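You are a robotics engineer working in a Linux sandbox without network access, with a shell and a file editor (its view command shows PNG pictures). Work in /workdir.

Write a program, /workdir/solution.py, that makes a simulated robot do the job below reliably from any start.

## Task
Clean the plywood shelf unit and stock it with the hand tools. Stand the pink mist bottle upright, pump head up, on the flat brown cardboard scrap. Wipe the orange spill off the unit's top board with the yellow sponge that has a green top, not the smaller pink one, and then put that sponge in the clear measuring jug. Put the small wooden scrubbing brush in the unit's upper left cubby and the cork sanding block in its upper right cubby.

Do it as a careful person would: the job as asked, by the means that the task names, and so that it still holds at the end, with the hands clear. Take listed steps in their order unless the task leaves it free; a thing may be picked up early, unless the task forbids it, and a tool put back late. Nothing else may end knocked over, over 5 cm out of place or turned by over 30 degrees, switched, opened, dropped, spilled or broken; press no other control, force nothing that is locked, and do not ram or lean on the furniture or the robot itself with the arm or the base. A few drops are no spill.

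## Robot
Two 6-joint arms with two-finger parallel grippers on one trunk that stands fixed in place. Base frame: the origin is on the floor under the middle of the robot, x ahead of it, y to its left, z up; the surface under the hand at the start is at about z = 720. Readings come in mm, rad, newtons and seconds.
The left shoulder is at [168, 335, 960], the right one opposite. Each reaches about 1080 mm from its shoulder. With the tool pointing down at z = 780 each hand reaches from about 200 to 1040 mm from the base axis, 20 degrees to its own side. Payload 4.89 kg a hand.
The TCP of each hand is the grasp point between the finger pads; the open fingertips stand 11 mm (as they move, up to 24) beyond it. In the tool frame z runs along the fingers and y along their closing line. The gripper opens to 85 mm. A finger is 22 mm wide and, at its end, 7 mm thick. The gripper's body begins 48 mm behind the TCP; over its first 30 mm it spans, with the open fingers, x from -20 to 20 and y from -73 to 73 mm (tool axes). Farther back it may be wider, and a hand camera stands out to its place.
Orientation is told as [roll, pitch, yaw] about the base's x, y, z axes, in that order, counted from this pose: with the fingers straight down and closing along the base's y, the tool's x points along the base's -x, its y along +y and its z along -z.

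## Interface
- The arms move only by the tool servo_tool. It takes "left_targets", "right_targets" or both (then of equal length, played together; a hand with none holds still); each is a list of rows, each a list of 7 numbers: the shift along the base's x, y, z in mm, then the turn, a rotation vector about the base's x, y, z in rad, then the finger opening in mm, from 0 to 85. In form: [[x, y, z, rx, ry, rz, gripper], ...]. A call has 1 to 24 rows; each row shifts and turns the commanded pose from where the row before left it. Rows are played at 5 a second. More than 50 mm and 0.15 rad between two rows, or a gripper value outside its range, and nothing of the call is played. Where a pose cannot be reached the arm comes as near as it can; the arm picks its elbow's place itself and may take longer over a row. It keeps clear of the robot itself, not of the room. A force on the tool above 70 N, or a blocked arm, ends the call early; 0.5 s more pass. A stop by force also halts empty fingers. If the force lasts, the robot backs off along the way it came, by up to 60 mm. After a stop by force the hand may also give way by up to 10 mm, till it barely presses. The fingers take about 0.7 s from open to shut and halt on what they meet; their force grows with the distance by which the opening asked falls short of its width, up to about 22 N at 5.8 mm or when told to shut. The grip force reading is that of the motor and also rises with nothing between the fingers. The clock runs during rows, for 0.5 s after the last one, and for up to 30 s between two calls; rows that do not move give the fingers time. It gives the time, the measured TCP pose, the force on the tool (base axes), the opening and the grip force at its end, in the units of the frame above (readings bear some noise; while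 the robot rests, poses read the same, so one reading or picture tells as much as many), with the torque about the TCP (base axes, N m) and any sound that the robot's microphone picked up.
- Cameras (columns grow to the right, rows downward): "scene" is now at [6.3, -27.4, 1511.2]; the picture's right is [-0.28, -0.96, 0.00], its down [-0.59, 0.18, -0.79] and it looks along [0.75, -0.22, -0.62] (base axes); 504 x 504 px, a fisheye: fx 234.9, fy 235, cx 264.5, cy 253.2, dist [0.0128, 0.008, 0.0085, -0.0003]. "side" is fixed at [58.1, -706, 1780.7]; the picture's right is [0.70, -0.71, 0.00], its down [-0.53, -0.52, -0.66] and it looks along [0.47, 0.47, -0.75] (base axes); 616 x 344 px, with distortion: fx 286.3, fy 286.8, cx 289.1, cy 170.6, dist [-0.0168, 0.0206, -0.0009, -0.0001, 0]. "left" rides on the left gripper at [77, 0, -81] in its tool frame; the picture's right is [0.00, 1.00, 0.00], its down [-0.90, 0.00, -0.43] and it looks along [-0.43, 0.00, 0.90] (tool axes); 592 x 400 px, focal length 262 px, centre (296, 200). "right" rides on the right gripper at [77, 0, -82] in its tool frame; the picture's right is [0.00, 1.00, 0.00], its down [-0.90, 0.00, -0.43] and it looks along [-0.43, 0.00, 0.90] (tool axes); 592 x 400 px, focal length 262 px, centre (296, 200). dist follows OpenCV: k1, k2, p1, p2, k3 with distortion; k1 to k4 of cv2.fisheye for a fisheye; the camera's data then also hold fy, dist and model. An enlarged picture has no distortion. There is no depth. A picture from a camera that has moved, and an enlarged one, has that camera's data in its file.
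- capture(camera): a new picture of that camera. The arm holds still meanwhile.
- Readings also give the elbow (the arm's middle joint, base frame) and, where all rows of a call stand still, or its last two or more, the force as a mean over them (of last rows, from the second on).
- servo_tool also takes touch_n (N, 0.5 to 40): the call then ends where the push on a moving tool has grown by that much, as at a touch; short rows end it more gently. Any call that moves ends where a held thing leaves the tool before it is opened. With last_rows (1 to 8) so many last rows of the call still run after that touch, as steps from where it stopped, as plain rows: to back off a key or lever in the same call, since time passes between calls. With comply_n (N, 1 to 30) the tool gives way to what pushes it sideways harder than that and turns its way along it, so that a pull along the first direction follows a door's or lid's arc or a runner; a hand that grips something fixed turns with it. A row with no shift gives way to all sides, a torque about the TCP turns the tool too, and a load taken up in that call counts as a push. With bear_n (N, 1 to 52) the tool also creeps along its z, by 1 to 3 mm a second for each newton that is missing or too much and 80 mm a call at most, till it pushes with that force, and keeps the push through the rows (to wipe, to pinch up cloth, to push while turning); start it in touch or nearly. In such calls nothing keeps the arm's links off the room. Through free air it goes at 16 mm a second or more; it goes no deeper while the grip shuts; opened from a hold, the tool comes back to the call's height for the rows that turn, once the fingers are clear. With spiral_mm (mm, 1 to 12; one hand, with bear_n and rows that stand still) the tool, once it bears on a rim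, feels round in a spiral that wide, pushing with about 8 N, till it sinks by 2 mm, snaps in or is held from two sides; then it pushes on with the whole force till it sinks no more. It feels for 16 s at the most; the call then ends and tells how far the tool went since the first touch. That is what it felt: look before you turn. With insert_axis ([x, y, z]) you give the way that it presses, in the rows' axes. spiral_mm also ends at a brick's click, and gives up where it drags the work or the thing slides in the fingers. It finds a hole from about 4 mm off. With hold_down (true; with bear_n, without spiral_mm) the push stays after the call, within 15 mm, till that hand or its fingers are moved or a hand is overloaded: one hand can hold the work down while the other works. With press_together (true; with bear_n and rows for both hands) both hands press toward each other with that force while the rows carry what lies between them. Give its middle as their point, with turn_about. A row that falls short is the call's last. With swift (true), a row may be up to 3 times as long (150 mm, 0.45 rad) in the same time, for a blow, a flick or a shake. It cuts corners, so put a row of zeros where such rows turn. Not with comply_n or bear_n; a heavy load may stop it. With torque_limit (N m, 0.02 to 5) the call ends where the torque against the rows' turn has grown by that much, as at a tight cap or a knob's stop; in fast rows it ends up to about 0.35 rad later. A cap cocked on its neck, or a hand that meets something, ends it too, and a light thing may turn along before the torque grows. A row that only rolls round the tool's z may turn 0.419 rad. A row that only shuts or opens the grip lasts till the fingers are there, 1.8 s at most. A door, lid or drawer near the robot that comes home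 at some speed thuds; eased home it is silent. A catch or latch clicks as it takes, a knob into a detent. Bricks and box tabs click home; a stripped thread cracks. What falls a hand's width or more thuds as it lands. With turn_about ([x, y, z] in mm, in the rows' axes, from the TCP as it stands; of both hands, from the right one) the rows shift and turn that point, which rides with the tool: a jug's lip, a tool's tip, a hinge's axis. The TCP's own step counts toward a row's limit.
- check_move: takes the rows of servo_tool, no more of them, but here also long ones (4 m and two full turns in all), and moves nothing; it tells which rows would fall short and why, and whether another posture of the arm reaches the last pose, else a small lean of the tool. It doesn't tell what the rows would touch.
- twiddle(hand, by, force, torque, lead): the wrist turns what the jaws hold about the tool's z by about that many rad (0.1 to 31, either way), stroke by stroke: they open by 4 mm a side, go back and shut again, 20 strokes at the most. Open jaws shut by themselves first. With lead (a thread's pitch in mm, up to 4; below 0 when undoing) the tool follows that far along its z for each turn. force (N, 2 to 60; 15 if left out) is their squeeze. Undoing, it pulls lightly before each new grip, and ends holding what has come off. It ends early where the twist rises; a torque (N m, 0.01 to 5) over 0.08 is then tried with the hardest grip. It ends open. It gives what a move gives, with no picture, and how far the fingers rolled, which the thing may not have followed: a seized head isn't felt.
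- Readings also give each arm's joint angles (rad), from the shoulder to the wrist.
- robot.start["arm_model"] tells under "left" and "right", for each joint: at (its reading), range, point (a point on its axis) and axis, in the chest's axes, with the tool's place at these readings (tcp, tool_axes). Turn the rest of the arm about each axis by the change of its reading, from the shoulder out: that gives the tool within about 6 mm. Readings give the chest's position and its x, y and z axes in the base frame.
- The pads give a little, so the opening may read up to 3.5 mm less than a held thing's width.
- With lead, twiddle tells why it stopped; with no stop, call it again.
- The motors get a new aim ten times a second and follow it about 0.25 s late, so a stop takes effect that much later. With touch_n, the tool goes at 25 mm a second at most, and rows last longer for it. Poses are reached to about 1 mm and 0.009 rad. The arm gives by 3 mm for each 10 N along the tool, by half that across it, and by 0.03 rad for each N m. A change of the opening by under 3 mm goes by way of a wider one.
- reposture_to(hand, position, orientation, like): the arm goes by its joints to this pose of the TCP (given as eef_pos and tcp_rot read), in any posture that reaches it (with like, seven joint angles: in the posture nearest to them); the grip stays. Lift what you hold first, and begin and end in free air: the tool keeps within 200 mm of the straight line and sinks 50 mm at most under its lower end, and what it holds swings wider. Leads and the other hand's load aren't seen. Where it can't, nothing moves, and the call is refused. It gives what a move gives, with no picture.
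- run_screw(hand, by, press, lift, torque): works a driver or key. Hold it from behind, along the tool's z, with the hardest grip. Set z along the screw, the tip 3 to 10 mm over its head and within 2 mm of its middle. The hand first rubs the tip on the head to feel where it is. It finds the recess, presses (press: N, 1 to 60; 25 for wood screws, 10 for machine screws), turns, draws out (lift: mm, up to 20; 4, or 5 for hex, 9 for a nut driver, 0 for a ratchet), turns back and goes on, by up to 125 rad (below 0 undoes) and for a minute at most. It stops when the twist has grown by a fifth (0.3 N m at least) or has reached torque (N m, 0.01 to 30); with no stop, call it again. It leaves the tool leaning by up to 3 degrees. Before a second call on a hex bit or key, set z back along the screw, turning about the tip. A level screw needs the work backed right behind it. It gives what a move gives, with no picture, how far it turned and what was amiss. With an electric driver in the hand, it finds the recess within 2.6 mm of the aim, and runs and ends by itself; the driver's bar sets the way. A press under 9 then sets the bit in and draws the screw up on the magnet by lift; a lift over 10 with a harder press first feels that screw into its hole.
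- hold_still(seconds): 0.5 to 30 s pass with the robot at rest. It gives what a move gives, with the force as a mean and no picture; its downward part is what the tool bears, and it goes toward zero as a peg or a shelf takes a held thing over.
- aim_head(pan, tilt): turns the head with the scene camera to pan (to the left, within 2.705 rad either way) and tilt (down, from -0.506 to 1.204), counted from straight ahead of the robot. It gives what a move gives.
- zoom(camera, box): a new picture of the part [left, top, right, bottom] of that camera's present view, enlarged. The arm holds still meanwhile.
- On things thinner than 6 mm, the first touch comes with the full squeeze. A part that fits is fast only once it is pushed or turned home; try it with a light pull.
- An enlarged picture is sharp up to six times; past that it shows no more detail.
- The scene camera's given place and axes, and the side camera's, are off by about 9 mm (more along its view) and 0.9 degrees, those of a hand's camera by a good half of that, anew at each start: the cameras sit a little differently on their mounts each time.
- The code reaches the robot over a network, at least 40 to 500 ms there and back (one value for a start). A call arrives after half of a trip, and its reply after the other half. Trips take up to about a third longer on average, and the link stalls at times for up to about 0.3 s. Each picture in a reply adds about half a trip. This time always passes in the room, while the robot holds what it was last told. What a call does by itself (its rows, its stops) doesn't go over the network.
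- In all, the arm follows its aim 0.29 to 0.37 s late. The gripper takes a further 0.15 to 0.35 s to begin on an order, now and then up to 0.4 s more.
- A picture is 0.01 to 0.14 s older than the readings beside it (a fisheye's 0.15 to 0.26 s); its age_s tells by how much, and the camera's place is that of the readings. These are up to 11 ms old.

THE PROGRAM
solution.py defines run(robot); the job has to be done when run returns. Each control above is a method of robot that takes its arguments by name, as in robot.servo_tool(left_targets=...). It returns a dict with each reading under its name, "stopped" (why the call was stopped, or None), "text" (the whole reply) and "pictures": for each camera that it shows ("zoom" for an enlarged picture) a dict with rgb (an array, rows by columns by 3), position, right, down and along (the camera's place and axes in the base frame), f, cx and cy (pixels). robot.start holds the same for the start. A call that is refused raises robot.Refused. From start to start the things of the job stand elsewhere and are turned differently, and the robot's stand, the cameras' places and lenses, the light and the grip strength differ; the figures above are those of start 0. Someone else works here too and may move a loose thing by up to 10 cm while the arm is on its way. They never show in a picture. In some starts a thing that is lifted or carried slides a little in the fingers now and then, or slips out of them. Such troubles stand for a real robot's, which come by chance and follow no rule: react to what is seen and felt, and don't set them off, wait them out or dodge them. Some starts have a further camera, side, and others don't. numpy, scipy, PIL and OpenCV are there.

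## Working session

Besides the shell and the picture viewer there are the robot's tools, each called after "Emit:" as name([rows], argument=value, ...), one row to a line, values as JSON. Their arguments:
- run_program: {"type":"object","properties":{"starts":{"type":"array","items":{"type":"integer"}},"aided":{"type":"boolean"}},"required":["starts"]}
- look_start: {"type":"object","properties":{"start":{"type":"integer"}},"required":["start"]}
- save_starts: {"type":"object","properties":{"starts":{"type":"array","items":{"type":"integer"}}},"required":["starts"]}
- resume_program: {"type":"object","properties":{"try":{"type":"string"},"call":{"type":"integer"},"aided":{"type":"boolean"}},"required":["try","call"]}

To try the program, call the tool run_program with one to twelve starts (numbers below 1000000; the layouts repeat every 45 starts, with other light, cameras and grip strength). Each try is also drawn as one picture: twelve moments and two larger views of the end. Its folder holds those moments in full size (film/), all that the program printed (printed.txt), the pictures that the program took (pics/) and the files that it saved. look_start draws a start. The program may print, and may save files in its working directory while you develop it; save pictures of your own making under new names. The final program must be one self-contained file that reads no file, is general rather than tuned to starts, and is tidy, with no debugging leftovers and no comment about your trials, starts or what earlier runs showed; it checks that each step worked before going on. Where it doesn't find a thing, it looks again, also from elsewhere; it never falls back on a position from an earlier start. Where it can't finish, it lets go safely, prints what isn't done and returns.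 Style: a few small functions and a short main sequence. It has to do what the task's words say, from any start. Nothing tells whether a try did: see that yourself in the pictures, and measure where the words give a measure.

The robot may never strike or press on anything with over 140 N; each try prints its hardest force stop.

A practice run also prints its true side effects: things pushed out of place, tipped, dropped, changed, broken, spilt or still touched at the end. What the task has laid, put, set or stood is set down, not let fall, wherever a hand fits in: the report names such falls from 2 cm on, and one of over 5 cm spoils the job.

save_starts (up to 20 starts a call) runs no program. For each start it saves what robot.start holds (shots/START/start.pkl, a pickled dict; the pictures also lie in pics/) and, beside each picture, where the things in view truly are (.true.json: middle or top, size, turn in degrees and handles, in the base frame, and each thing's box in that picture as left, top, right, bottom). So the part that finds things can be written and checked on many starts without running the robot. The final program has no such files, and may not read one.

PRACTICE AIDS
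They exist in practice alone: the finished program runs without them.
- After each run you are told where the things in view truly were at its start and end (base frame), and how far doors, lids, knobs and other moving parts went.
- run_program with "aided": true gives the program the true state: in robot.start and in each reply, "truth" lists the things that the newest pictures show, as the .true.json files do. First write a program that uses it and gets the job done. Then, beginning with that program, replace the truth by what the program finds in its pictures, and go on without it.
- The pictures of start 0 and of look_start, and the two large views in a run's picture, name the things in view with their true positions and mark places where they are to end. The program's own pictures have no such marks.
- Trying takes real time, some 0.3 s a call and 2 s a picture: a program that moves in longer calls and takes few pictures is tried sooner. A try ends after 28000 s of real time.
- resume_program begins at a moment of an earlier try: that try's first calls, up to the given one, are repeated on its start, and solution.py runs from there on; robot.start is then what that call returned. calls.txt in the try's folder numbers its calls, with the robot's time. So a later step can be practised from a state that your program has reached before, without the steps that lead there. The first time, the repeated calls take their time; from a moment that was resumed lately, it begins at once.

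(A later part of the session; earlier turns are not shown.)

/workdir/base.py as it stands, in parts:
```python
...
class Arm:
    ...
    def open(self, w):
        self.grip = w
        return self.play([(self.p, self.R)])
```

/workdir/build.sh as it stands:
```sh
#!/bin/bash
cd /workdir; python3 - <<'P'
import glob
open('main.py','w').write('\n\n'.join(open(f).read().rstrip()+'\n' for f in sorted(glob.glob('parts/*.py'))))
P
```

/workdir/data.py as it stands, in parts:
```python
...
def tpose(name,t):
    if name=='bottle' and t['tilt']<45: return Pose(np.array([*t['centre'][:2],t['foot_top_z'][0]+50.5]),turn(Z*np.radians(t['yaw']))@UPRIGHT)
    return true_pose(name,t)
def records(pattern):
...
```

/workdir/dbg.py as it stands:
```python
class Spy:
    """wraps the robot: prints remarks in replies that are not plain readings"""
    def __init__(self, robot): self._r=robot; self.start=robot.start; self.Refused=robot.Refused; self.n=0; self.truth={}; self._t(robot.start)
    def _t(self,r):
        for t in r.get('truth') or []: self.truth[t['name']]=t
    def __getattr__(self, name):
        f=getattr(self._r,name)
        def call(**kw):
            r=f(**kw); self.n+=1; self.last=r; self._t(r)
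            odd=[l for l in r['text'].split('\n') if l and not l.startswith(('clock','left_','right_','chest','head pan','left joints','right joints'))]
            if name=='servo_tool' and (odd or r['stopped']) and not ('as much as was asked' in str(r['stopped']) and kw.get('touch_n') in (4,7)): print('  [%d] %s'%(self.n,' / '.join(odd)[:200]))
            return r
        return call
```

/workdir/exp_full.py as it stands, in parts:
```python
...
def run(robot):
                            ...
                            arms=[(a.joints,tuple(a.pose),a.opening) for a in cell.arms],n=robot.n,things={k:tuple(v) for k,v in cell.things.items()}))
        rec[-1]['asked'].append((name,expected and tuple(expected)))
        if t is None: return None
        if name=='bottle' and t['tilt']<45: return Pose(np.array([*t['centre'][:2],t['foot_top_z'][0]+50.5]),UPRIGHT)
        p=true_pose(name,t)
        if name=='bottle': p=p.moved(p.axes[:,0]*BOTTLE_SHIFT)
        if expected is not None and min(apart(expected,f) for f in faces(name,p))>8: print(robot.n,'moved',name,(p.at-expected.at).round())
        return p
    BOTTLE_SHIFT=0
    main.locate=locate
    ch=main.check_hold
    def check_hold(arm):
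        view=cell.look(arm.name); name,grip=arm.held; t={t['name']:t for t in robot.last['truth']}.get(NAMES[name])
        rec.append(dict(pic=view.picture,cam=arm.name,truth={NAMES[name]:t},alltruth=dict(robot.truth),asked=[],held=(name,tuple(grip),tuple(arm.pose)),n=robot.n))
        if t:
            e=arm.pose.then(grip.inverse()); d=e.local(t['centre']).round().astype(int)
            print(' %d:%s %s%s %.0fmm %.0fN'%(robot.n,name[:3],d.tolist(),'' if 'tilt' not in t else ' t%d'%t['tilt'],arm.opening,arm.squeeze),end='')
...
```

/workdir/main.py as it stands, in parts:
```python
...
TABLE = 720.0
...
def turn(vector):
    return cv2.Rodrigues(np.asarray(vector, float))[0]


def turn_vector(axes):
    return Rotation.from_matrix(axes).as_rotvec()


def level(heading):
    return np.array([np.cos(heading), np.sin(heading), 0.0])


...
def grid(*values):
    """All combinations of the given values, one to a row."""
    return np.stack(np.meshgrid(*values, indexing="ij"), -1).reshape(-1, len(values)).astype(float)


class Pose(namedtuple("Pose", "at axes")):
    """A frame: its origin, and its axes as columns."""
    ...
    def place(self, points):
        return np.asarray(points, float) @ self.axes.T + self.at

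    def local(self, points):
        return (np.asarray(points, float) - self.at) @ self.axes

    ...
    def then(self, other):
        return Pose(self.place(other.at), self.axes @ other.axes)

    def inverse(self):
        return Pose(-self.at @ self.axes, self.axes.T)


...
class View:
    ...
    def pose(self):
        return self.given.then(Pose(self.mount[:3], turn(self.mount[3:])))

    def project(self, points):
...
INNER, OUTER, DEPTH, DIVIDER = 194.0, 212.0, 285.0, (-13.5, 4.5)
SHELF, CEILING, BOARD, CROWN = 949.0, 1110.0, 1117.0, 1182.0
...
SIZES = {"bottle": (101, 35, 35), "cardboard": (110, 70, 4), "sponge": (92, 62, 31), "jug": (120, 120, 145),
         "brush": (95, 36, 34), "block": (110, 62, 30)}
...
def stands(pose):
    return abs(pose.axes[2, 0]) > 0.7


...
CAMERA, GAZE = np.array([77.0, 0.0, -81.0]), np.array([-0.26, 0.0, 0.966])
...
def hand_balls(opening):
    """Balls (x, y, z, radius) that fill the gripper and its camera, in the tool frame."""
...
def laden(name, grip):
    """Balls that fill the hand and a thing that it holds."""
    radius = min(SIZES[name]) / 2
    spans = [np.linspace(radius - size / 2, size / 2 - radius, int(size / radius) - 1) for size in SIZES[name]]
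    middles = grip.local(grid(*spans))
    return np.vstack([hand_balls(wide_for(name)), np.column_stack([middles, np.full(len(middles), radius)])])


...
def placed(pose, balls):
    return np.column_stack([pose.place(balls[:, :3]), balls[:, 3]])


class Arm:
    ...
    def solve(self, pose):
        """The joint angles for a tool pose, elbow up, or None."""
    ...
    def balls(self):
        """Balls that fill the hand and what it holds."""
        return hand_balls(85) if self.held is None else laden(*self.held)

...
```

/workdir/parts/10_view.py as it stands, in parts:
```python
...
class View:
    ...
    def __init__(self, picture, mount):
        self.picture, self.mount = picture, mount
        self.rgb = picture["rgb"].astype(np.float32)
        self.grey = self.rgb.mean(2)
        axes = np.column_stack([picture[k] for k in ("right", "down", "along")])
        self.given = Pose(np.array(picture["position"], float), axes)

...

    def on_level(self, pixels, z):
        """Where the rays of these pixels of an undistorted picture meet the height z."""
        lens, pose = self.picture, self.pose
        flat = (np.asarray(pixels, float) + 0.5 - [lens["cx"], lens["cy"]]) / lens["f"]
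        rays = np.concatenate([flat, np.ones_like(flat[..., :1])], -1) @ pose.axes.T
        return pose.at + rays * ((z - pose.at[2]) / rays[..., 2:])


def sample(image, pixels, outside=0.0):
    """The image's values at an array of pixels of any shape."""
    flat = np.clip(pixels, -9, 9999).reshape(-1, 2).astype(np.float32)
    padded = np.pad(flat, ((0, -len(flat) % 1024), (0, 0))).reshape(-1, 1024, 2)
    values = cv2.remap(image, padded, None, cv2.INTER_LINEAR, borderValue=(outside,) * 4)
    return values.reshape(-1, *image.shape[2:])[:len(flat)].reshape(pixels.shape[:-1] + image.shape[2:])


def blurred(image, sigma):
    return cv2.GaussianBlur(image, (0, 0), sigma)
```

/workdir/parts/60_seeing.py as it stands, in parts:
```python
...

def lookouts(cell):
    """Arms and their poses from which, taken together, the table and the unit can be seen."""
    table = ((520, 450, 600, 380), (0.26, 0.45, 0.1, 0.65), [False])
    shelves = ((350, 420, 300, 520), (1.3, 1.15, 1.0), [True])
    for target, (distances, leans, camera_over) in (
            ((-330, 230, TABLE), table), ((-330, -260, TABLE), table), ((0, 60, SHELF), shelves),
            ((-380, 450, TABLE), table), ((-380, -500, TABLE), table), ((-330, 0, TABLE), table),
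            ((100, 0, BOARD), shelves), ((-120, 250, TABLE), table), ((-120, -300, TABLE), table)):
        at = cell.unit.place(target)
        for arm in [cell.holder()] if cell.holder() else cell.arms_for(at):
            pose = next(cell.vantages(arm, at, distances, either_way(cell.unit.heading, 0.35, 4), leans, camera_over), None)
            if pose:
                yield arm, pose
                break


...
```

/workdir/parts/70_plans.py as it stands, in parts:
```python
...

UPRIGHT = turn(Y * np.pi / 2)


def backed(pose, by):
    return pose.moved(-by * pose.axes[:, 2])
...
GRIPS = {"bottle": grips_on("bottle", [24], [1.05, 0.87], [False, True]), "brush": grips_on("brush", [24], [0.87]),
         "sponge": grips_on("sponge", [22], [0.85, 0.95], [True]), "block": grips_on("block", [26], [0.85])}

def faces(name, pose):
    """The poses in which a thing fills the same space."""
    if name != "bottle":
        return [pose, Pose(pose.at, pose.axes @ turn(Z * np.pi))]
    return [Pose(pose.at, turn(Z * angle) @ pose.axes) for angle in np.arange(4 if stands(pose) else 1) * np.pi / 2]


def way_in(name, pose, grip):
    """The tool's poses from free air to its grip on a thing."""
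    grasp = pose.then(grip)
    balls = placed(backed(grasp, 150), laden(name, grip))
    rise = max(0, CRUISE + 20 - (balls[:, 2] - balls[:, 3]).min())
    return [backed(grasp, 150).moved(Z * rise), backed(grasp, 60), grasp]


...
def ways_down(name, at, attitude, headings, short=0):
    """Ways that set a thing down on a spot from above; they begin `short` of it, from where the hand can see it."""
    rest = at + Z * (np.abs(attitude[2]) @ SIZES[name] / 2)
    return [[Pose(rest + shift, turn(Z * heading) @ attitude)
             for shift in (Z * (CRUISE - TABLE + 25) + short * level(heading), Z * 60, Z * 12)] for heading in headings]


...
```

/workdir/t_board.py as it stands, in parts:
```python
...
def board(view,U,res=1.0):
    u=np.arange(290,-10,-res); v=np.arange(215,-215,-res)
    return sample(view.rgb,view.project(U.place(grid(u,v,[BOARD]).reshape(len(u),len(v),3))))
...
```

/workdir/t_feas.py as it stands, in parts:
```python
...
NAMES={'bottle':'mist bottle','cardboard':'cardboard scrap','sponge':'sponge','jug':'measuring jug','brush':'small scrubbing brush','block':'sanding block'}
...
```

View /tmp/m.png

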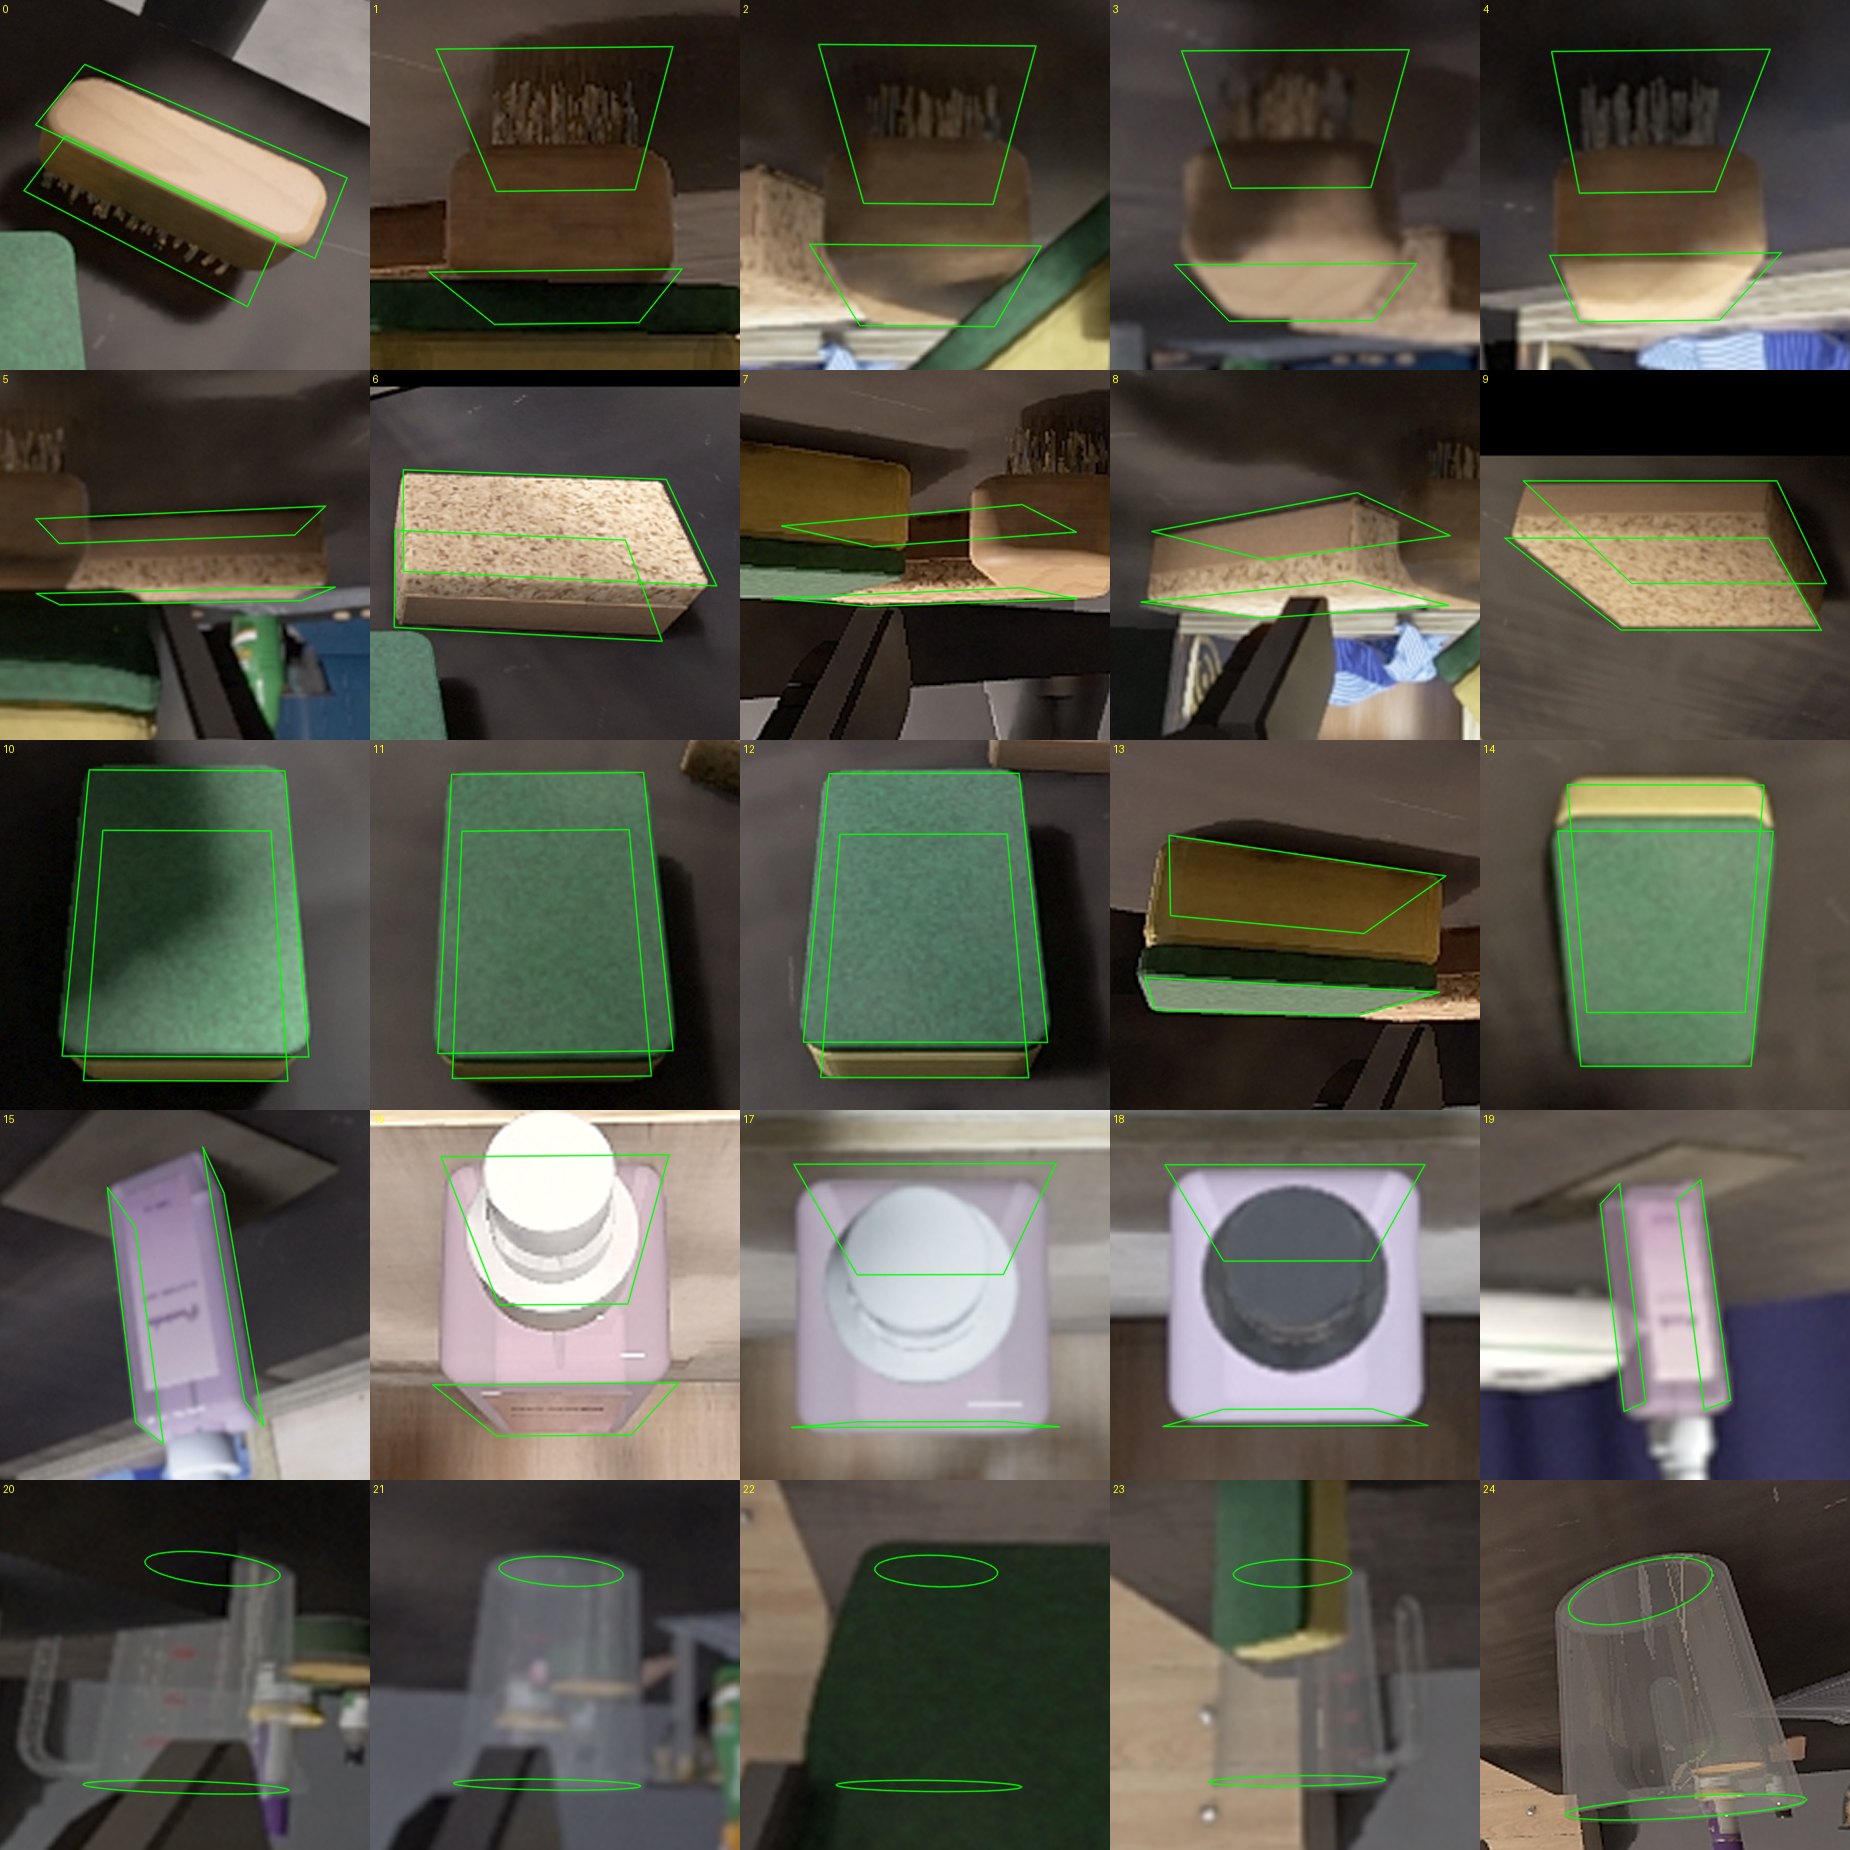

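```bash
cd /workdir && sed -i "s/    return true_pose(name,t)$/    p=true_pose(name,t); return p.moved(p.axes[:,0]*3.5) if name=='bottle' else p/" data.py && sed -i 's/BOTTLE_SHIFT=0/BOTTLE_SHIFT=3.5/' exp_full.py && python3 - <<'E'
from data import *
R_=list(records('01[23567]_*'))+list(records('009_*')); print(len(R_))
np.set_printoptions(precision=2,suppress=True,linewidth=200)
for name in SIZES:
    rows=[]
    for x in R_:
        t=x['truth'].get(NAMES[name]); v=x['view']
        if not t or x.get('held') and x['held'][0]==name or name!='bottle' and t['centre'][2]>(740 if name!='jug' else 800): continue
        p=tpose(name,t); S=np.array(SIZES[name],float); pts=p.place(grid([-.5,.5],[-.5,.5],[-.5,.5])*S); px=v.project(pts)
        d=np.linalg.norm(p.at-v.pose.at); el=(v.pose.at[2]-p.at[2])/d
        if px.min()<0 or px[:,0].max()>592 or px[:,1].max()>250 or el<(.5 if name!='bottle' else .25) or d>800: continue
        if name=='jug': pts=p.place(grid([-.3,.3],[-.3,.3],[-.5,.5])*S); 
        if name=='brush': pts=p.place(grid([-.45,.45],[-.45,.45],[0,.5])*S)
        m=np.zeros((400,592),np.uint8); cv2.fillConvexPoly(m,cv2.convexHull(v.project(pts).round().astype(np.int32)),1)
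        o=np.zeros((400,592),np.uint8); cv2.fillConvexPoly(o,cv2.convexHull(px.round().astype(np.int32)),1)
        i=cv2.erode(m,np.ones((3,3)))>0; ring=(cv2.dilate(o,np.ones((15,15)))-cv2.dilate(o,np.ones((5,5))))>0
        if i.sum()<20: continue
        L=np.log(v.rgb+6); f=np.stack([L[...,1],L[...,0]-L[...,1],L[...,1]-L[...,2]],-1)
        a,b=np.median(f[i],0),np.median(f[ring],0); rows.append([*a,*b,*(a-b),bool(stands(p))])
    rows=np.array(rows)
    for st in ((0,1) if name=='bottle' else (0,)):
      rr=rows[rows[:,-1]==st][:,:-1]
      print(name,st,len(rr),' in: lum r-g g-b | ring | diff')
      for q in (2,15,50,85,98): print('  ',np.percentile(rr,q,axis=0))
E
```

```text
363
bottle 0 2  in: lum r-g g-b | ring | diff
   [ 4.92  0.11 -0.03  4.85  0.08  0.11  0.07  0.03 -0.13]
   [ 4.93  0.12 -0.03  4.85  0.09  0.11  0.08  0.03 -0.13]
   [ 4.98  0.14 -0.02  4.88  0.11  0.11  0.1   0.03 -0.13]
   [ 5.02  0.16 -0.02  4.9   0.13  0.11  0.12  0.03 -0.13]
   [ 5.04  0.16 -0.02  4.91  0.14  0.11  0.13  0.03 -0.13]
bottle 1 15  in: lum r-g g-b | ring | diff
   [ 4.39  0.07 -0.21  2.94  0.07 -0.01  0.58 -0.02 -0.29]
   [ 4.49  0.11 -0.17  3.75  0.08  0.02  0.75 -0.01 -0.28]
   [ 4.84  0.11 -0.17  4.05  0.1   0.07  0.82  0.01 -0.24]
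   [ 4.91  0.13 -0.12  4.09  0.13  0.18  0.99  0.02 -0.22]
   [ 5.18  0.19 -0.07  4.2   0.21  0.21  1.56  0.05 -0.17]
cardboard 0 59  in: lum r-g g-b | ring | diff
   [ 3.1   0.05  0.08  2.88  0.07 -0.07  0.3  -0.03  0.06]
   [ 4.    0.09  0.12  3.4   0.11  0.    0.34 -0.02  0.09]
   [ 4.25  0.12  0.17  3.66  0.13  0.05  0.49 -0.02  0.11]
   [ 4.41  0.14  0.21  3.99  0.16  0.12  0.73 -0.    0.14]
   [4.54 0.24 0.27 4.09 0.24 0.16 1.04 0.02 0.17]
sponge 0 52  in: lum r-g g-b | ring | diff
   [ 4.04 -0.42 -0.01  2.4   0.02 -0.05  0.48 -0.58  0.  ]
   [ 4.34 -0.41  0.25  2.94  0.1   0.    0.77 -0.53  0.18]
   [ 4.63 -0.37  0.3   3.61  0.14  0.08  1.01 -0.5   0.19]
   [ 4.74 -0.33  0.36  3.86  0.17  0.13  1.47 -0.48  0.27]
   [ 4.91 -0.24  0.37  4.06  0.22  0.18  1.85 -0.13  0.34]
jug 0 12  in: lum r-g g-b | ring | diff
   [ 3.73 -0.02 -0.04  3.42  0.02 -0.01  0.15 -0.12 -0.1 ]
   [ 4.2   0.   -0.04  3.52  0.11  0.03  0.44 -0.12 -0.09]
   [ 4.46  0.03 -0.    3.73  0.14  0.09  0.58 -0.11 -0.08]
   [ 4.54  0.04  0.01  4.05  0.15  0.11  0.8  -0.1  -0.07]
   [ 4.54  0.05  0.04  4.1   0.16  0.12  0.96 -0.02 -0.01]
brush 0 80  in: lum r-g g-b | ring | diff
   [ 3.73 -0.12  0.25  2.57  0.03  0.    0.01 -0.01  0.04]
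   [4.12 0.19 0.29 3.14 0.12 0.04 0.94 0.05 0.21]
   [4.97 0.23 0.35 3.7  0.15 0.09 1.26 0.07 0.25]
   [5.09 0.28 0.41 3.85 0.21 0.18 1.41 0.1  0.28]
   [5.17 0.32 0.55 4.57 0.24 0.32 1.71 0.14 0.32]
block 0 81  in: lum r-g g-b | ring | diff
   [ 3.79  0.08  0.18  2.48  0.09 -0.04  0.6  -0.05  0.14]
   [4.28 0.17 0.25 3.18 0.12 0.03 1.07 0.04 0.18]
   [4.93 0.2  0.29 3.58 0.15 0.07 1.29 0.07 0.22]
   [5.11 0.27 0.35 3.93 0.18 0.13 1.51 0.1  0.25]
   [5.27 0.3  0.41 4.08 0.22 0.18 1.71 0.13 0.28]
```

```bash
cd /workdir && cat > parts/30_things.py <<'E'
# ---------------------------------------------------------------- the loose things
# A thing's frame lies in its middle, x along it. The bottle's x points to its foot, the jug's to its handle.

SIZES = {"bottle": (101, 35, 35), "block": (110, 62, 30), "brush": (95, 36, 34), "sponge": (94, 65, 32),
         "cardboard": (110, 70, 4), "jug": (120, 120, 145)}
SOFT = {"sponge": 22}  # how far the fingers close on things that give
PARTS = {name: [((0, 0, 0), size)] for name, size in SIZES.items()}
PARTS["bottle"] += [((-71, 0, 0), (41, 24, 24))]
PARTS["jug"] = [((14, 0, 0), (173, 24, 145)), ((0, 0, 0), (120, 85, 145)), ((0, 0, 0), (85, 120, 145))]
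FLAT, ON_END, ON_SIDE = np.eye(3), turn(Y * np.pi / 2), turn(X * np.pi / 2)


def slab(length, width, corner, heights):
    """Points around a rectangle with round corners, at each of the heights."""
    angles = (np.arange(24) + 0.5) * np.pi / 12
    ways = np.column_stack([np.cos(angles), np.sin(angles)])
    rim = np.sign(ways) * [length / 2 - corner, width / 2 - corner] + ways * corner
    return np.vstack([np.column_stack([rim, np.full(24, z)]) for z in heights])


# The shape of what shows in a thing's colour; of the brush that's its wooden back.
SHAPES = {"bottle": slab(35, 35, 4, [-49.5, 49.5]) @ ON_END.T, "block": slab(110, 62, 3, [-14.5, 14.5]),
          "brush": slab(94, 35, 11, [-2, 16]), "sponge": slab(94, 65, 7, [-15.5, 15.5]),
          "cardboard": slab(110, 70, 0.5, [-2, 2]),
          "jug": np.vstack([slab(120, 120, 60, [72.5]), slab(96, 96, 48, [-70])])}
# Weights on the logarithms of red, green and blue, whose sum is about 1 higher on the thing than around it.
TINTS = {"bottle": (6, -12, 6), "block": (1.8, 0.3, -1.8), "brush": (1.8, 0.3, -1.8), "sponge": (-1.7, 3.4, -1.7),
         "cardboard": (-3, 7.3, -3), "jug": (-2.5, 1.2, 2.5)}


def stands(pose):
    return abs(pose.axes[2, 0]) > 0.7


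def height_of(name, axes):
    return np.abs(axes[2]) @ SIZES[name]


def faces(name, pose):
    """The poses in which a thing fills the same space."""
    count = {"bottle": 4 if stands(pose) else 1, "jug": 1}.get(name, 2)
    return [Pose(pose.at, turn(Z * 2 * np.pi * k / count) @ pose.axes) for k in range(count)]


def apart(a, b):
    """How far the ends of a thing are from each other in two poses."""
    return np.linalg.norm(a.at - b.at) + 45 * np.linalg.norm(turn_vector(b.axes @ a.axes.T))
E
cat > parts/35_finding.py <<'E'
# ---------------------------------------------------------------- finding things in a picture

def tinted(view, weights):
    """The picture as one weighted sum of its colours' logarithms; not a number where the hand hides it."""
    return np.where(view.hidden, np.nan, np.log(blurred(view.rgb, 0.8) + 6) @ np.float32(weights)).astype(np.float32)


def outline(view, shape, pose):
    """Points of a shape spread evenly along its outline in a view, their pixels, and the outward normals there."""
    pixels = view.project(pose.place(shape))
    ring = cv2.convexHull(pixels.astype(np.float32), returnPoints=False)[:, 0]
    ring = np.append(ring, ring[0])
    sides = np.diff(pixels[ring], axis=0)
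    run = np.append(0, np.cumsum(np.linalg.norm(sides, axis=1)))
    marks = (np.arange(60) + 0.5) / 60 * run[-1]
    points = np.column_stack([np.interp(marks, run, column) for column in shape[ring].T])
    normals = sides[np.searchsorted(run, marks) - 1][:, ::-1] * [1, -1]
    return points, view.project(pose.place(points)), normals / (np.linalg.norm(normals, axis=1, keepdims=True) + 1e-9)


def steps_across(image, pixels, normals):
    return sample(image, pixels - 2.2 * normals, np.nan) - sample(image, pixels + 2.2 * normals, np.nan)


def fit_outline(view, image, shape, pose, reaches):
    """Shift and turn a shape on its level till its outline lies on the image's edges."""
    def shifted(values):
        return Pose(pose.at + [values[0], values[1], 0], turn(Z * values[2] / 45) @ pose.axes)

    per_mm, slides = view.picture["f"] / np.linalg.norm(pose.at - view.pose.at), np.linspace(-1, 1, 33)
    for reach in reaches:
        points, pixels, normals = outline(view, shape, pose)
        shifts = slides * max(reach * per_mm, 2.5)
        steps = np.nan_to_num(steps_across(image, pixels[:, None] + shifts[:, None] * normals[:, None], normals[:, None]))
        peaks = (steps >= np.roll(steps, 1, 1)) & (steps >= np.roll(steps, -1, 1)) & (np.abs(slides) < 1)
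        merits = peaks * (np.minimum(steps, 0.7) - 0.15 * np.abs(slides))
        misses, merit = shifts[merits.argmax(1)], np.maximum(merits.max(1), 0)
        slopes = np.column_stack([np.sum((view.project(shifted(unit).place(points)) - pixels) * normals, 1)
                                  for unit in np.eye(3)])
        values = np.zeros(3)
        for slack in (1, 0.5, 0.25, 0.25):
            weighted = slopes.T * merit / (1 + ((misses - slopes @ values) / (slack * shifts[-1])) ** 2)
            values = np.linalg.solve(weighted @ slopes + 0.05 * per_mm ** 2 * np.eye(3), weighted @ misses)
        pose = shifted(values)
    return pose


def agreement(view, image, shape, pose):
    """How well a shape's outline and inside show in the image, from 0 to 1; 0 if too little of it is in sight."""
    _, pixels, normals = outline(view, shape, pose)
    steps = steps_across(image, pixels, normals)
    seen = np.isfinite(steps)
    if seen.mean() < 0.6 or view.pose.local(pose.at)[2] < 60:
        return 0.0
    inside = sample(image, pixels.mean(0) + np.multiply.outer([0.2, 0.5, 0.8], pixels - pixels.mean(0)), np.nan)
    around = np.median(sample(image, pixels + 3 * normals, np.nan)[seen & np.isfinite(steps_across(image, pixels + normals, normals))])
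    filled = np.clip((inside[np.isfinite(inside)] - around) / 0.4, 0, 1).mean()
    return np.clip(steps[seen] / 0.6, 0, 1).mean() * filled


def likely_places(view, image, name, attitude, surfaces):
    """The places on the surfaces where the image shows a patch of about the thing's size."""
    places = surfaces + Z * height_of(name, attitude) / 2
    pixels = view.project(places)
    places = places[np.isfinite(sample(image, pixels, np.nan))]
    ring = np.array([level(angle) for angle in np.arange(12) * np.pi / 6])
    spans = np.sort(np.abs(attitude[:2]) @ SIZES[name])
    inner, outer = (sample(image, view.project(places[:, None] + ring * radius), np.nan)
                    for radius in (0.3 * spans[0], 0.6 * spans[1] + 10))
    contrast = np.clip(np.nan_to_num(inner.mean(1)[:, None] - outer, nan=0.3), -0.5, 1).mean(1)
    for _ in range(5):
        if len(places) and contrast.max() > 0.25:
            yield places[contrast.argmax()]
            contrast[np.linalg.norm(places - places[contrast.argmax()], axis=1) < 40] = 0
E
python3 - <<'E'
p='/workdir/parts/10_view.py'; s=open(p).read()
s=s.replace("        self.grey = self.rgb.mean(2)\n","        self.grey = self.rgb.mean(2)\n        self.hidden = np.zeros(self.grey.shape, np.uint8)\n")
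s=s.replace('''    def on_level(self, pixels, z):
        """Where the rays of these pixels of an undistorted picture meet the height z."""
        lens, pose = self.picture, self.pose
        flat = (np.asarray(pixels, float) + 0.5 - [lens["cx"], lens["cy"]]) / lens["f"]
        rays = np.concatenate([flat, np.ones_like(flat[..., :1])], -1) @ pose.axes.T
        return pose.at + rays * ((z - pose.at[2]) / rays[..., 2:])
''','''    def hide(self, balls):
        """Mark the pixels that these balls cover."""
        depths = self.pose.local(balls[:, :3])[:, 2]
        for pixel, depth, radius in zip(self.project(balls[:, :3]), depths, balls[:, 3]):
            if depth > 30:
                cv2.circle(self.hidden, (int(pixel[0]), int(pixel[1])), int(self.picture["f"] * (radius + 4) / depth), 1, -1)
''')
open(p,'w').write(s)
p='/workdir/parts/70_plans.py'; s=open(p).read()
a=s.index('def faces('); b=s.index('def way_in(')
s=s[:a]+s[b:]
s=s.replace("UPRIGHT = turn(Y * np.pi / 2)\n\n\n","").replace("UPRIGHT","ON_END").replace("[np.eye(3)] + [ON_END]","[FLAT] + [ON_END]").replace("(np.abs(attitude[2]) @ SIZES[name] / 2)","height_of(name, attitude) / 2")
open(p,'w').write(s)
p='/workdir/parts/60_seeing.py'; s=open(p).read()
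s=s.replace('''def lookouts(cell):''','''def surfaces(cell, name):
    """Places where a thing can rest: on the table, and for what is handled also in the cubbies and on the top board."""
    table = grid(np.arange(-700, 150, 10), np.arange(-750, 700, 10), [TABLE])
    table = table[(table[:, 0] < -40) | (np.abs(table[:, 1]) > OUTER + 20)]
    shelves = grid(np.arange(0, 250, 10), np.arange(-180, 181, 10), [SHELF, BOARD] if name in GRIPS else [])
    return cell.unit.place(np.vstack([table, shelves]))


def candidates(cell, name, view, image, expected):
    """Fitted poses of a thing in a view, in rounds from the likely to the unlikely."""
    if expected:
        yield [fit_outline(view, image, SHAPES[name], expected, (12, 6, 3))]
    for attitude in {"bottle": (FLAT, ON_END), "sponge": (FLAT, ON_END, ON_SIDE), "block": (FLAT, ON_SIDE, ON_END)}.get(name, [FLAT]):
        yield [fit_outline(view, image, SHAPES[name], Pose(at, turn(Z * heading) @ attitude), (25, 16, 10, 6, 3))
               for at in likely_places(view, image, name, attitude, surfaces(cell, name))
               for heading in np.arange(1 if name == "jug" else 4) * np.pi / 4]


def lookouts(cell):''')
open(p,'w').write(s)
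E
sed -i 's/UPRIGHT/ON_END/' data.py exp_full.py; ./build.sh
cat > t_find.py <<'E'
from data import *
import sys, warnings, collections
class C: pass
def prep(x):
    c=C(); c.unit=x['unit']; c.things={}; v=x['view']
    if 'arms' in x:
        j,p,o=x['arms'][x['cam']=='right']; tool=Pose(*p); balls=hand_balls(int(round(o)))
        if x['held']: balls=np.vstack([balls,laden(x['held'][0],Pose(*x['held'][1]))[len(balls):]])
    else:
        ax=np.array([[0,1,0],[-.9,0,-.43],[-.43,0,.9]]).T; tool=v.given.then(Pose(CAMERA,ax).inverse()); balls=hand_balls(85)
    v.hide(placed(tool,balls)); return c,v
def err(name,p,q):
    if name=='jug': return np.linalg.norm(p.at-q.at)
    if name=='bottle' and not stands(p): return min(apart(q,f) for f in faces('block',p))
    return min(apart(q,f) for f in faces(name,p))
if __name__=='__main__':
  name=sys.argv[1]; out=[]; t0=time.time()
  for x in list(records('01[2367]_*'))+list(records('009_*')):
    ask=[a for a in x['asked'] if a[0]==name]
    if not ask: continue
    c,v=prep(x); t=x['truth'].get(NAMES[name]); q=t and tpose(name,t); im=tinted(v,TINTS[name])
    e=ask[0][1] and Pose(*ask[0][1])
    if e and q and abs(e.at[2]-q.at[2])>12: continue
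    if e and q: e=Pose(q.at+[3,-3,0],turn(Z*.06)@q.axes)
    rounds=[[(agreement(v,im,SHAPES[name],p),p) for p in r] for r in candidates(c,name,v,im,e)]
    allc=[(s,err(name,p,q) if q else 999,p) for r in rounds for s,p in r]
    good=max([a for a in allc if a[1]<15],key=lambda a:a[0],default=(0,-1,None)); bad=max([a for a in allc if a[1]>=15],key=lambda a:a[0],default=(0,-1,None))
    vis=-1
    if q: _,px,nr=outline(v,SHAPES[name],q); vis=np.isfinite(steps_across(im,px,nr)).mean()
    out.append((x['id'],bool(e),vis,good,bad,x,q))
  print(name,len(out),'%.0fs'%(time.time()-t0))
  for ex in (False,True):
    g=np.array([[o[3][0],o[3][1],o[4][0]] for o in out if o[1]==ex and o[2]>.8])
    if len(g): print(' expected' if ex else ' survey',len(g),'score',np.percentile(g[:,0],[0,10,50]).round(2),'err',np.percentile(g[:,1],[50,90,100]).round(1))
  print(' worst true:',[(o[0],round(o[3][0],2),round(o[3][1]),round(o[2],1)) for o in sorted([o for o in out if o[2]>.8],key=lambda o:o[3][0])[:8]])
  print(' best false:',[(o[0],round(o[4][0],2),round(o[4][1]),round(o[3][0],2)) for o in sorted(out,key=lambda o:-o[4][0])[:8]])
  pickle.dump([(o[0],o[2],o[3][0],o[3][1],o[3][2] and tuple(o[3][2]),o[4][0],o[4][2] and tuple(o[4][2]),o[6] and tuple(o[6])) for o in out],open(f'/tmp/f_{name}.pkl','wb'))
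E
for n in block brush sponge bottle cardboard jug; do echo $n; done | xargs -P2 -n1 sh -c 'python3 -W ignore t_find.py $0 2>&1 | sed "s/np.float64(\([-0-9.]*\))/\1/g; s/np.float32(\([-0-9.]*\))/\1/g"'
```

```text
brush 101 15s
 survey 45 score [0.   0.7  0.93] err [3.  7.3 9.5]
 expected 52 score [0.   0.13 0.7 ] err [ 3.4 10.2 14.6]
 worst true: [('012/27:4', 0, -1, 1.0), ('013/11:4', 0, -1, 0.8), ('013/16:3', 0, -1, 1.0), ('017/5:28', 0, -1, 1.0), ('017/7:28', 0.0, 6, 1.0), ('017/7:25', 0.0, 3, 1.0), ('017/7:27', 0.02, 10, 1.0), ('017/5:29', 0.04, 7, 1.0)]
 best false: [('009/4:2', 1.0, 766, 1.0), ('017/1:31', 0.9, 839, 0.82), ('017/5:24', 0.88, 761, 0.69), ('017/3:25', 0.84, 80, 0.57), ('017/11:46', 0.83, 455, 0.82), ('017/11:47', 0.83, 17, 0.83), ('017/5:26', 0.82, 728, 0.74), ('016/0:35', 0.8, 717, 0.99)]
block 71 33s
 survey 43 score [0.   0.   0.89] err [2.  7.  8.1]
 expected 19 score [0.   0.45 0.7 ] err [ 4.6 10.4 14.8]
 worst true: [('012/27:3', 0, -1, 1.0), ('013/16:3', 0, -1, 1.0), ('013/4:4', 0, -1, 1.0), ('013/4:5', 0, -1, 1.0), ('013/7:5', 0, -1, 1.0), ('009/0:5', 0, -1, 1.0), ('009/4:2', 0, -1, 1.0), ('009/4:5', 0, -1, 1.0)]
 best false: [('017/5:0', 0.94, 94, 0.99), ('017/11:60', 0.87, 317, 0.56), ('016/0:40', 0.84, 522, 0.82), ('013/11:3', 0.8, 94, 0.84), ('012/5:2', 0.79, 231, 0.87), ('013/7:4', 0.75, 93, 0.74), ('017/7:0', 0.74, 132, 0.87), ('017/5:36', 0.74, 421, 0.4)]
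sponge 100 43s
 survey 38 score [0.   0.63 0.89] err [ 4.4 12.4 14.9]
 expected 46 score [0.   0.   0.93] err [ 1.7 11.9 14.7]
 worst true: [('012/3:5', 0, -1, 1.0), ('013/16:2', 0, -1, 1.0), ('013/7:2', 0, -1, 1.0), ('016/0:13', 0, -1, 1.0), ('016/0:18', 0, -1, 1.0), ('016/0:21', 0, -1, 1.0), ('016/0:22', 0, -1, 1.0), ('016/0:25', 0, -1, 1.0)]
 best false: [('009/4:4', 0.98, 95, 0.97), ('013/4:4', 0.96, 95, 0.94), ('012/5:3', 0.95, 96, 0.9), ('012/27:2', 0.89, 95, 0.96), ('009/4:2', 0.88, 425, 0.98), ('016/0:17', 0.88, 98, 0.28), ('012/23:2', 0.87, 620, 0.87), ('016/0:21', 0.87, 94, 0)]
bottle 96 29s
 survey 33 score [0. 0. 0.] err [-1.   8.7 11.7]
 expected 42 score [0.   0.26 0.45] err [ 5.9 12.6 14.5]
 worst true: [('012/3:3', 0, -1, 1.0), ('012/5:3', 0, -1, 1.0), ('012/5:4', 0, -1, 1.0), ('013/11:2', 0, -1, 1.0), ('013/11:3', 0, -1, 1.0), ('013/16:2', 0, -1, 1.0), ('013/16:3', 0, -1, 1.0), ('013/4:2', 0, -1, 1.0)]
 best false: [('012/5:3', 0.85, 406, 0), ('017/1:0', 0.83, 252, 0), ('017/3:0', 0.81, 354, 0), ('017/3:5', 0.81, 355, 0.58), ('012/23:2', 0.78, 993, 0.72), ('017/5:0', 0.77, 306, 0), ('017/6:2', 0.76, 68, 0.46), ('017/1:2', 0.76, 63, 0.49)]
jug 53 6s
 survey 14 score [0. 0. 0.] err [-1.  1.  3.]
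 worst true: [('012/27:2', 0, -1, 1.0), ('012/27:4', 0, -1, 1.0), ('012/3:5', 0, -1, 0.9), ('012/5:5', 0, -1, 1.0), ('013/16:5', 0, -1, 1.0), ('013/4:5', 0, -1, 1.0), ('013/7:2', 0, -1, 1.0), ('013/7:5', 0, -1, 1.0)]
 best false: [('012/23:3', 0.51, 923, 0), ('012/5:3', 0.51, 582, 0), ('017/6:0', 0.48, 636, 0.86), ('017/7:0', 0.45, 266, 0), ('013/7:2', 0.44, 316, 0), ('013/11:3', 0.43, 1142, 0), ('016/0:0', 0.43, 1084, 0), ('017/3:22', 0.41, 549, 0.0)]
cardboard 54 10s
 survey 40 score [0. 0. 0.] err [-1.   2.4  4.2]
 expected 6 score [0.96 0.97 0.98] err [0.8 1.5 1.6]
 worst true: [('012/23:2', 0, -1, 1.0), ('012/23:4', 0, -1, 1.0), ('012/23:5', 0, -1, 1.0), ('012/3:2', 0, -1, 1.0), ('012/3:3', 0, -1, 1.0), ('012/3:4', 0, -1, 1.0), ('012/5:2', 0, -1, 1.0), ('012/5:3', 0, -1, 1.0)]
 best false: [('012/27:2', 1.0, 395, 1.0), ('009/4:5', 1.0, 515, 0), ('013/4:5', 1.0, 514, 0), ('009/0:5', 0.99, 326, 0), ('012/27:5', 0.99, 380, 1.0), ('012/5:2', 0.99, 479, 0), ('013/11:5', 0.98, 835, 0), ('017/3:0', 0.97, 422, 0)]
```

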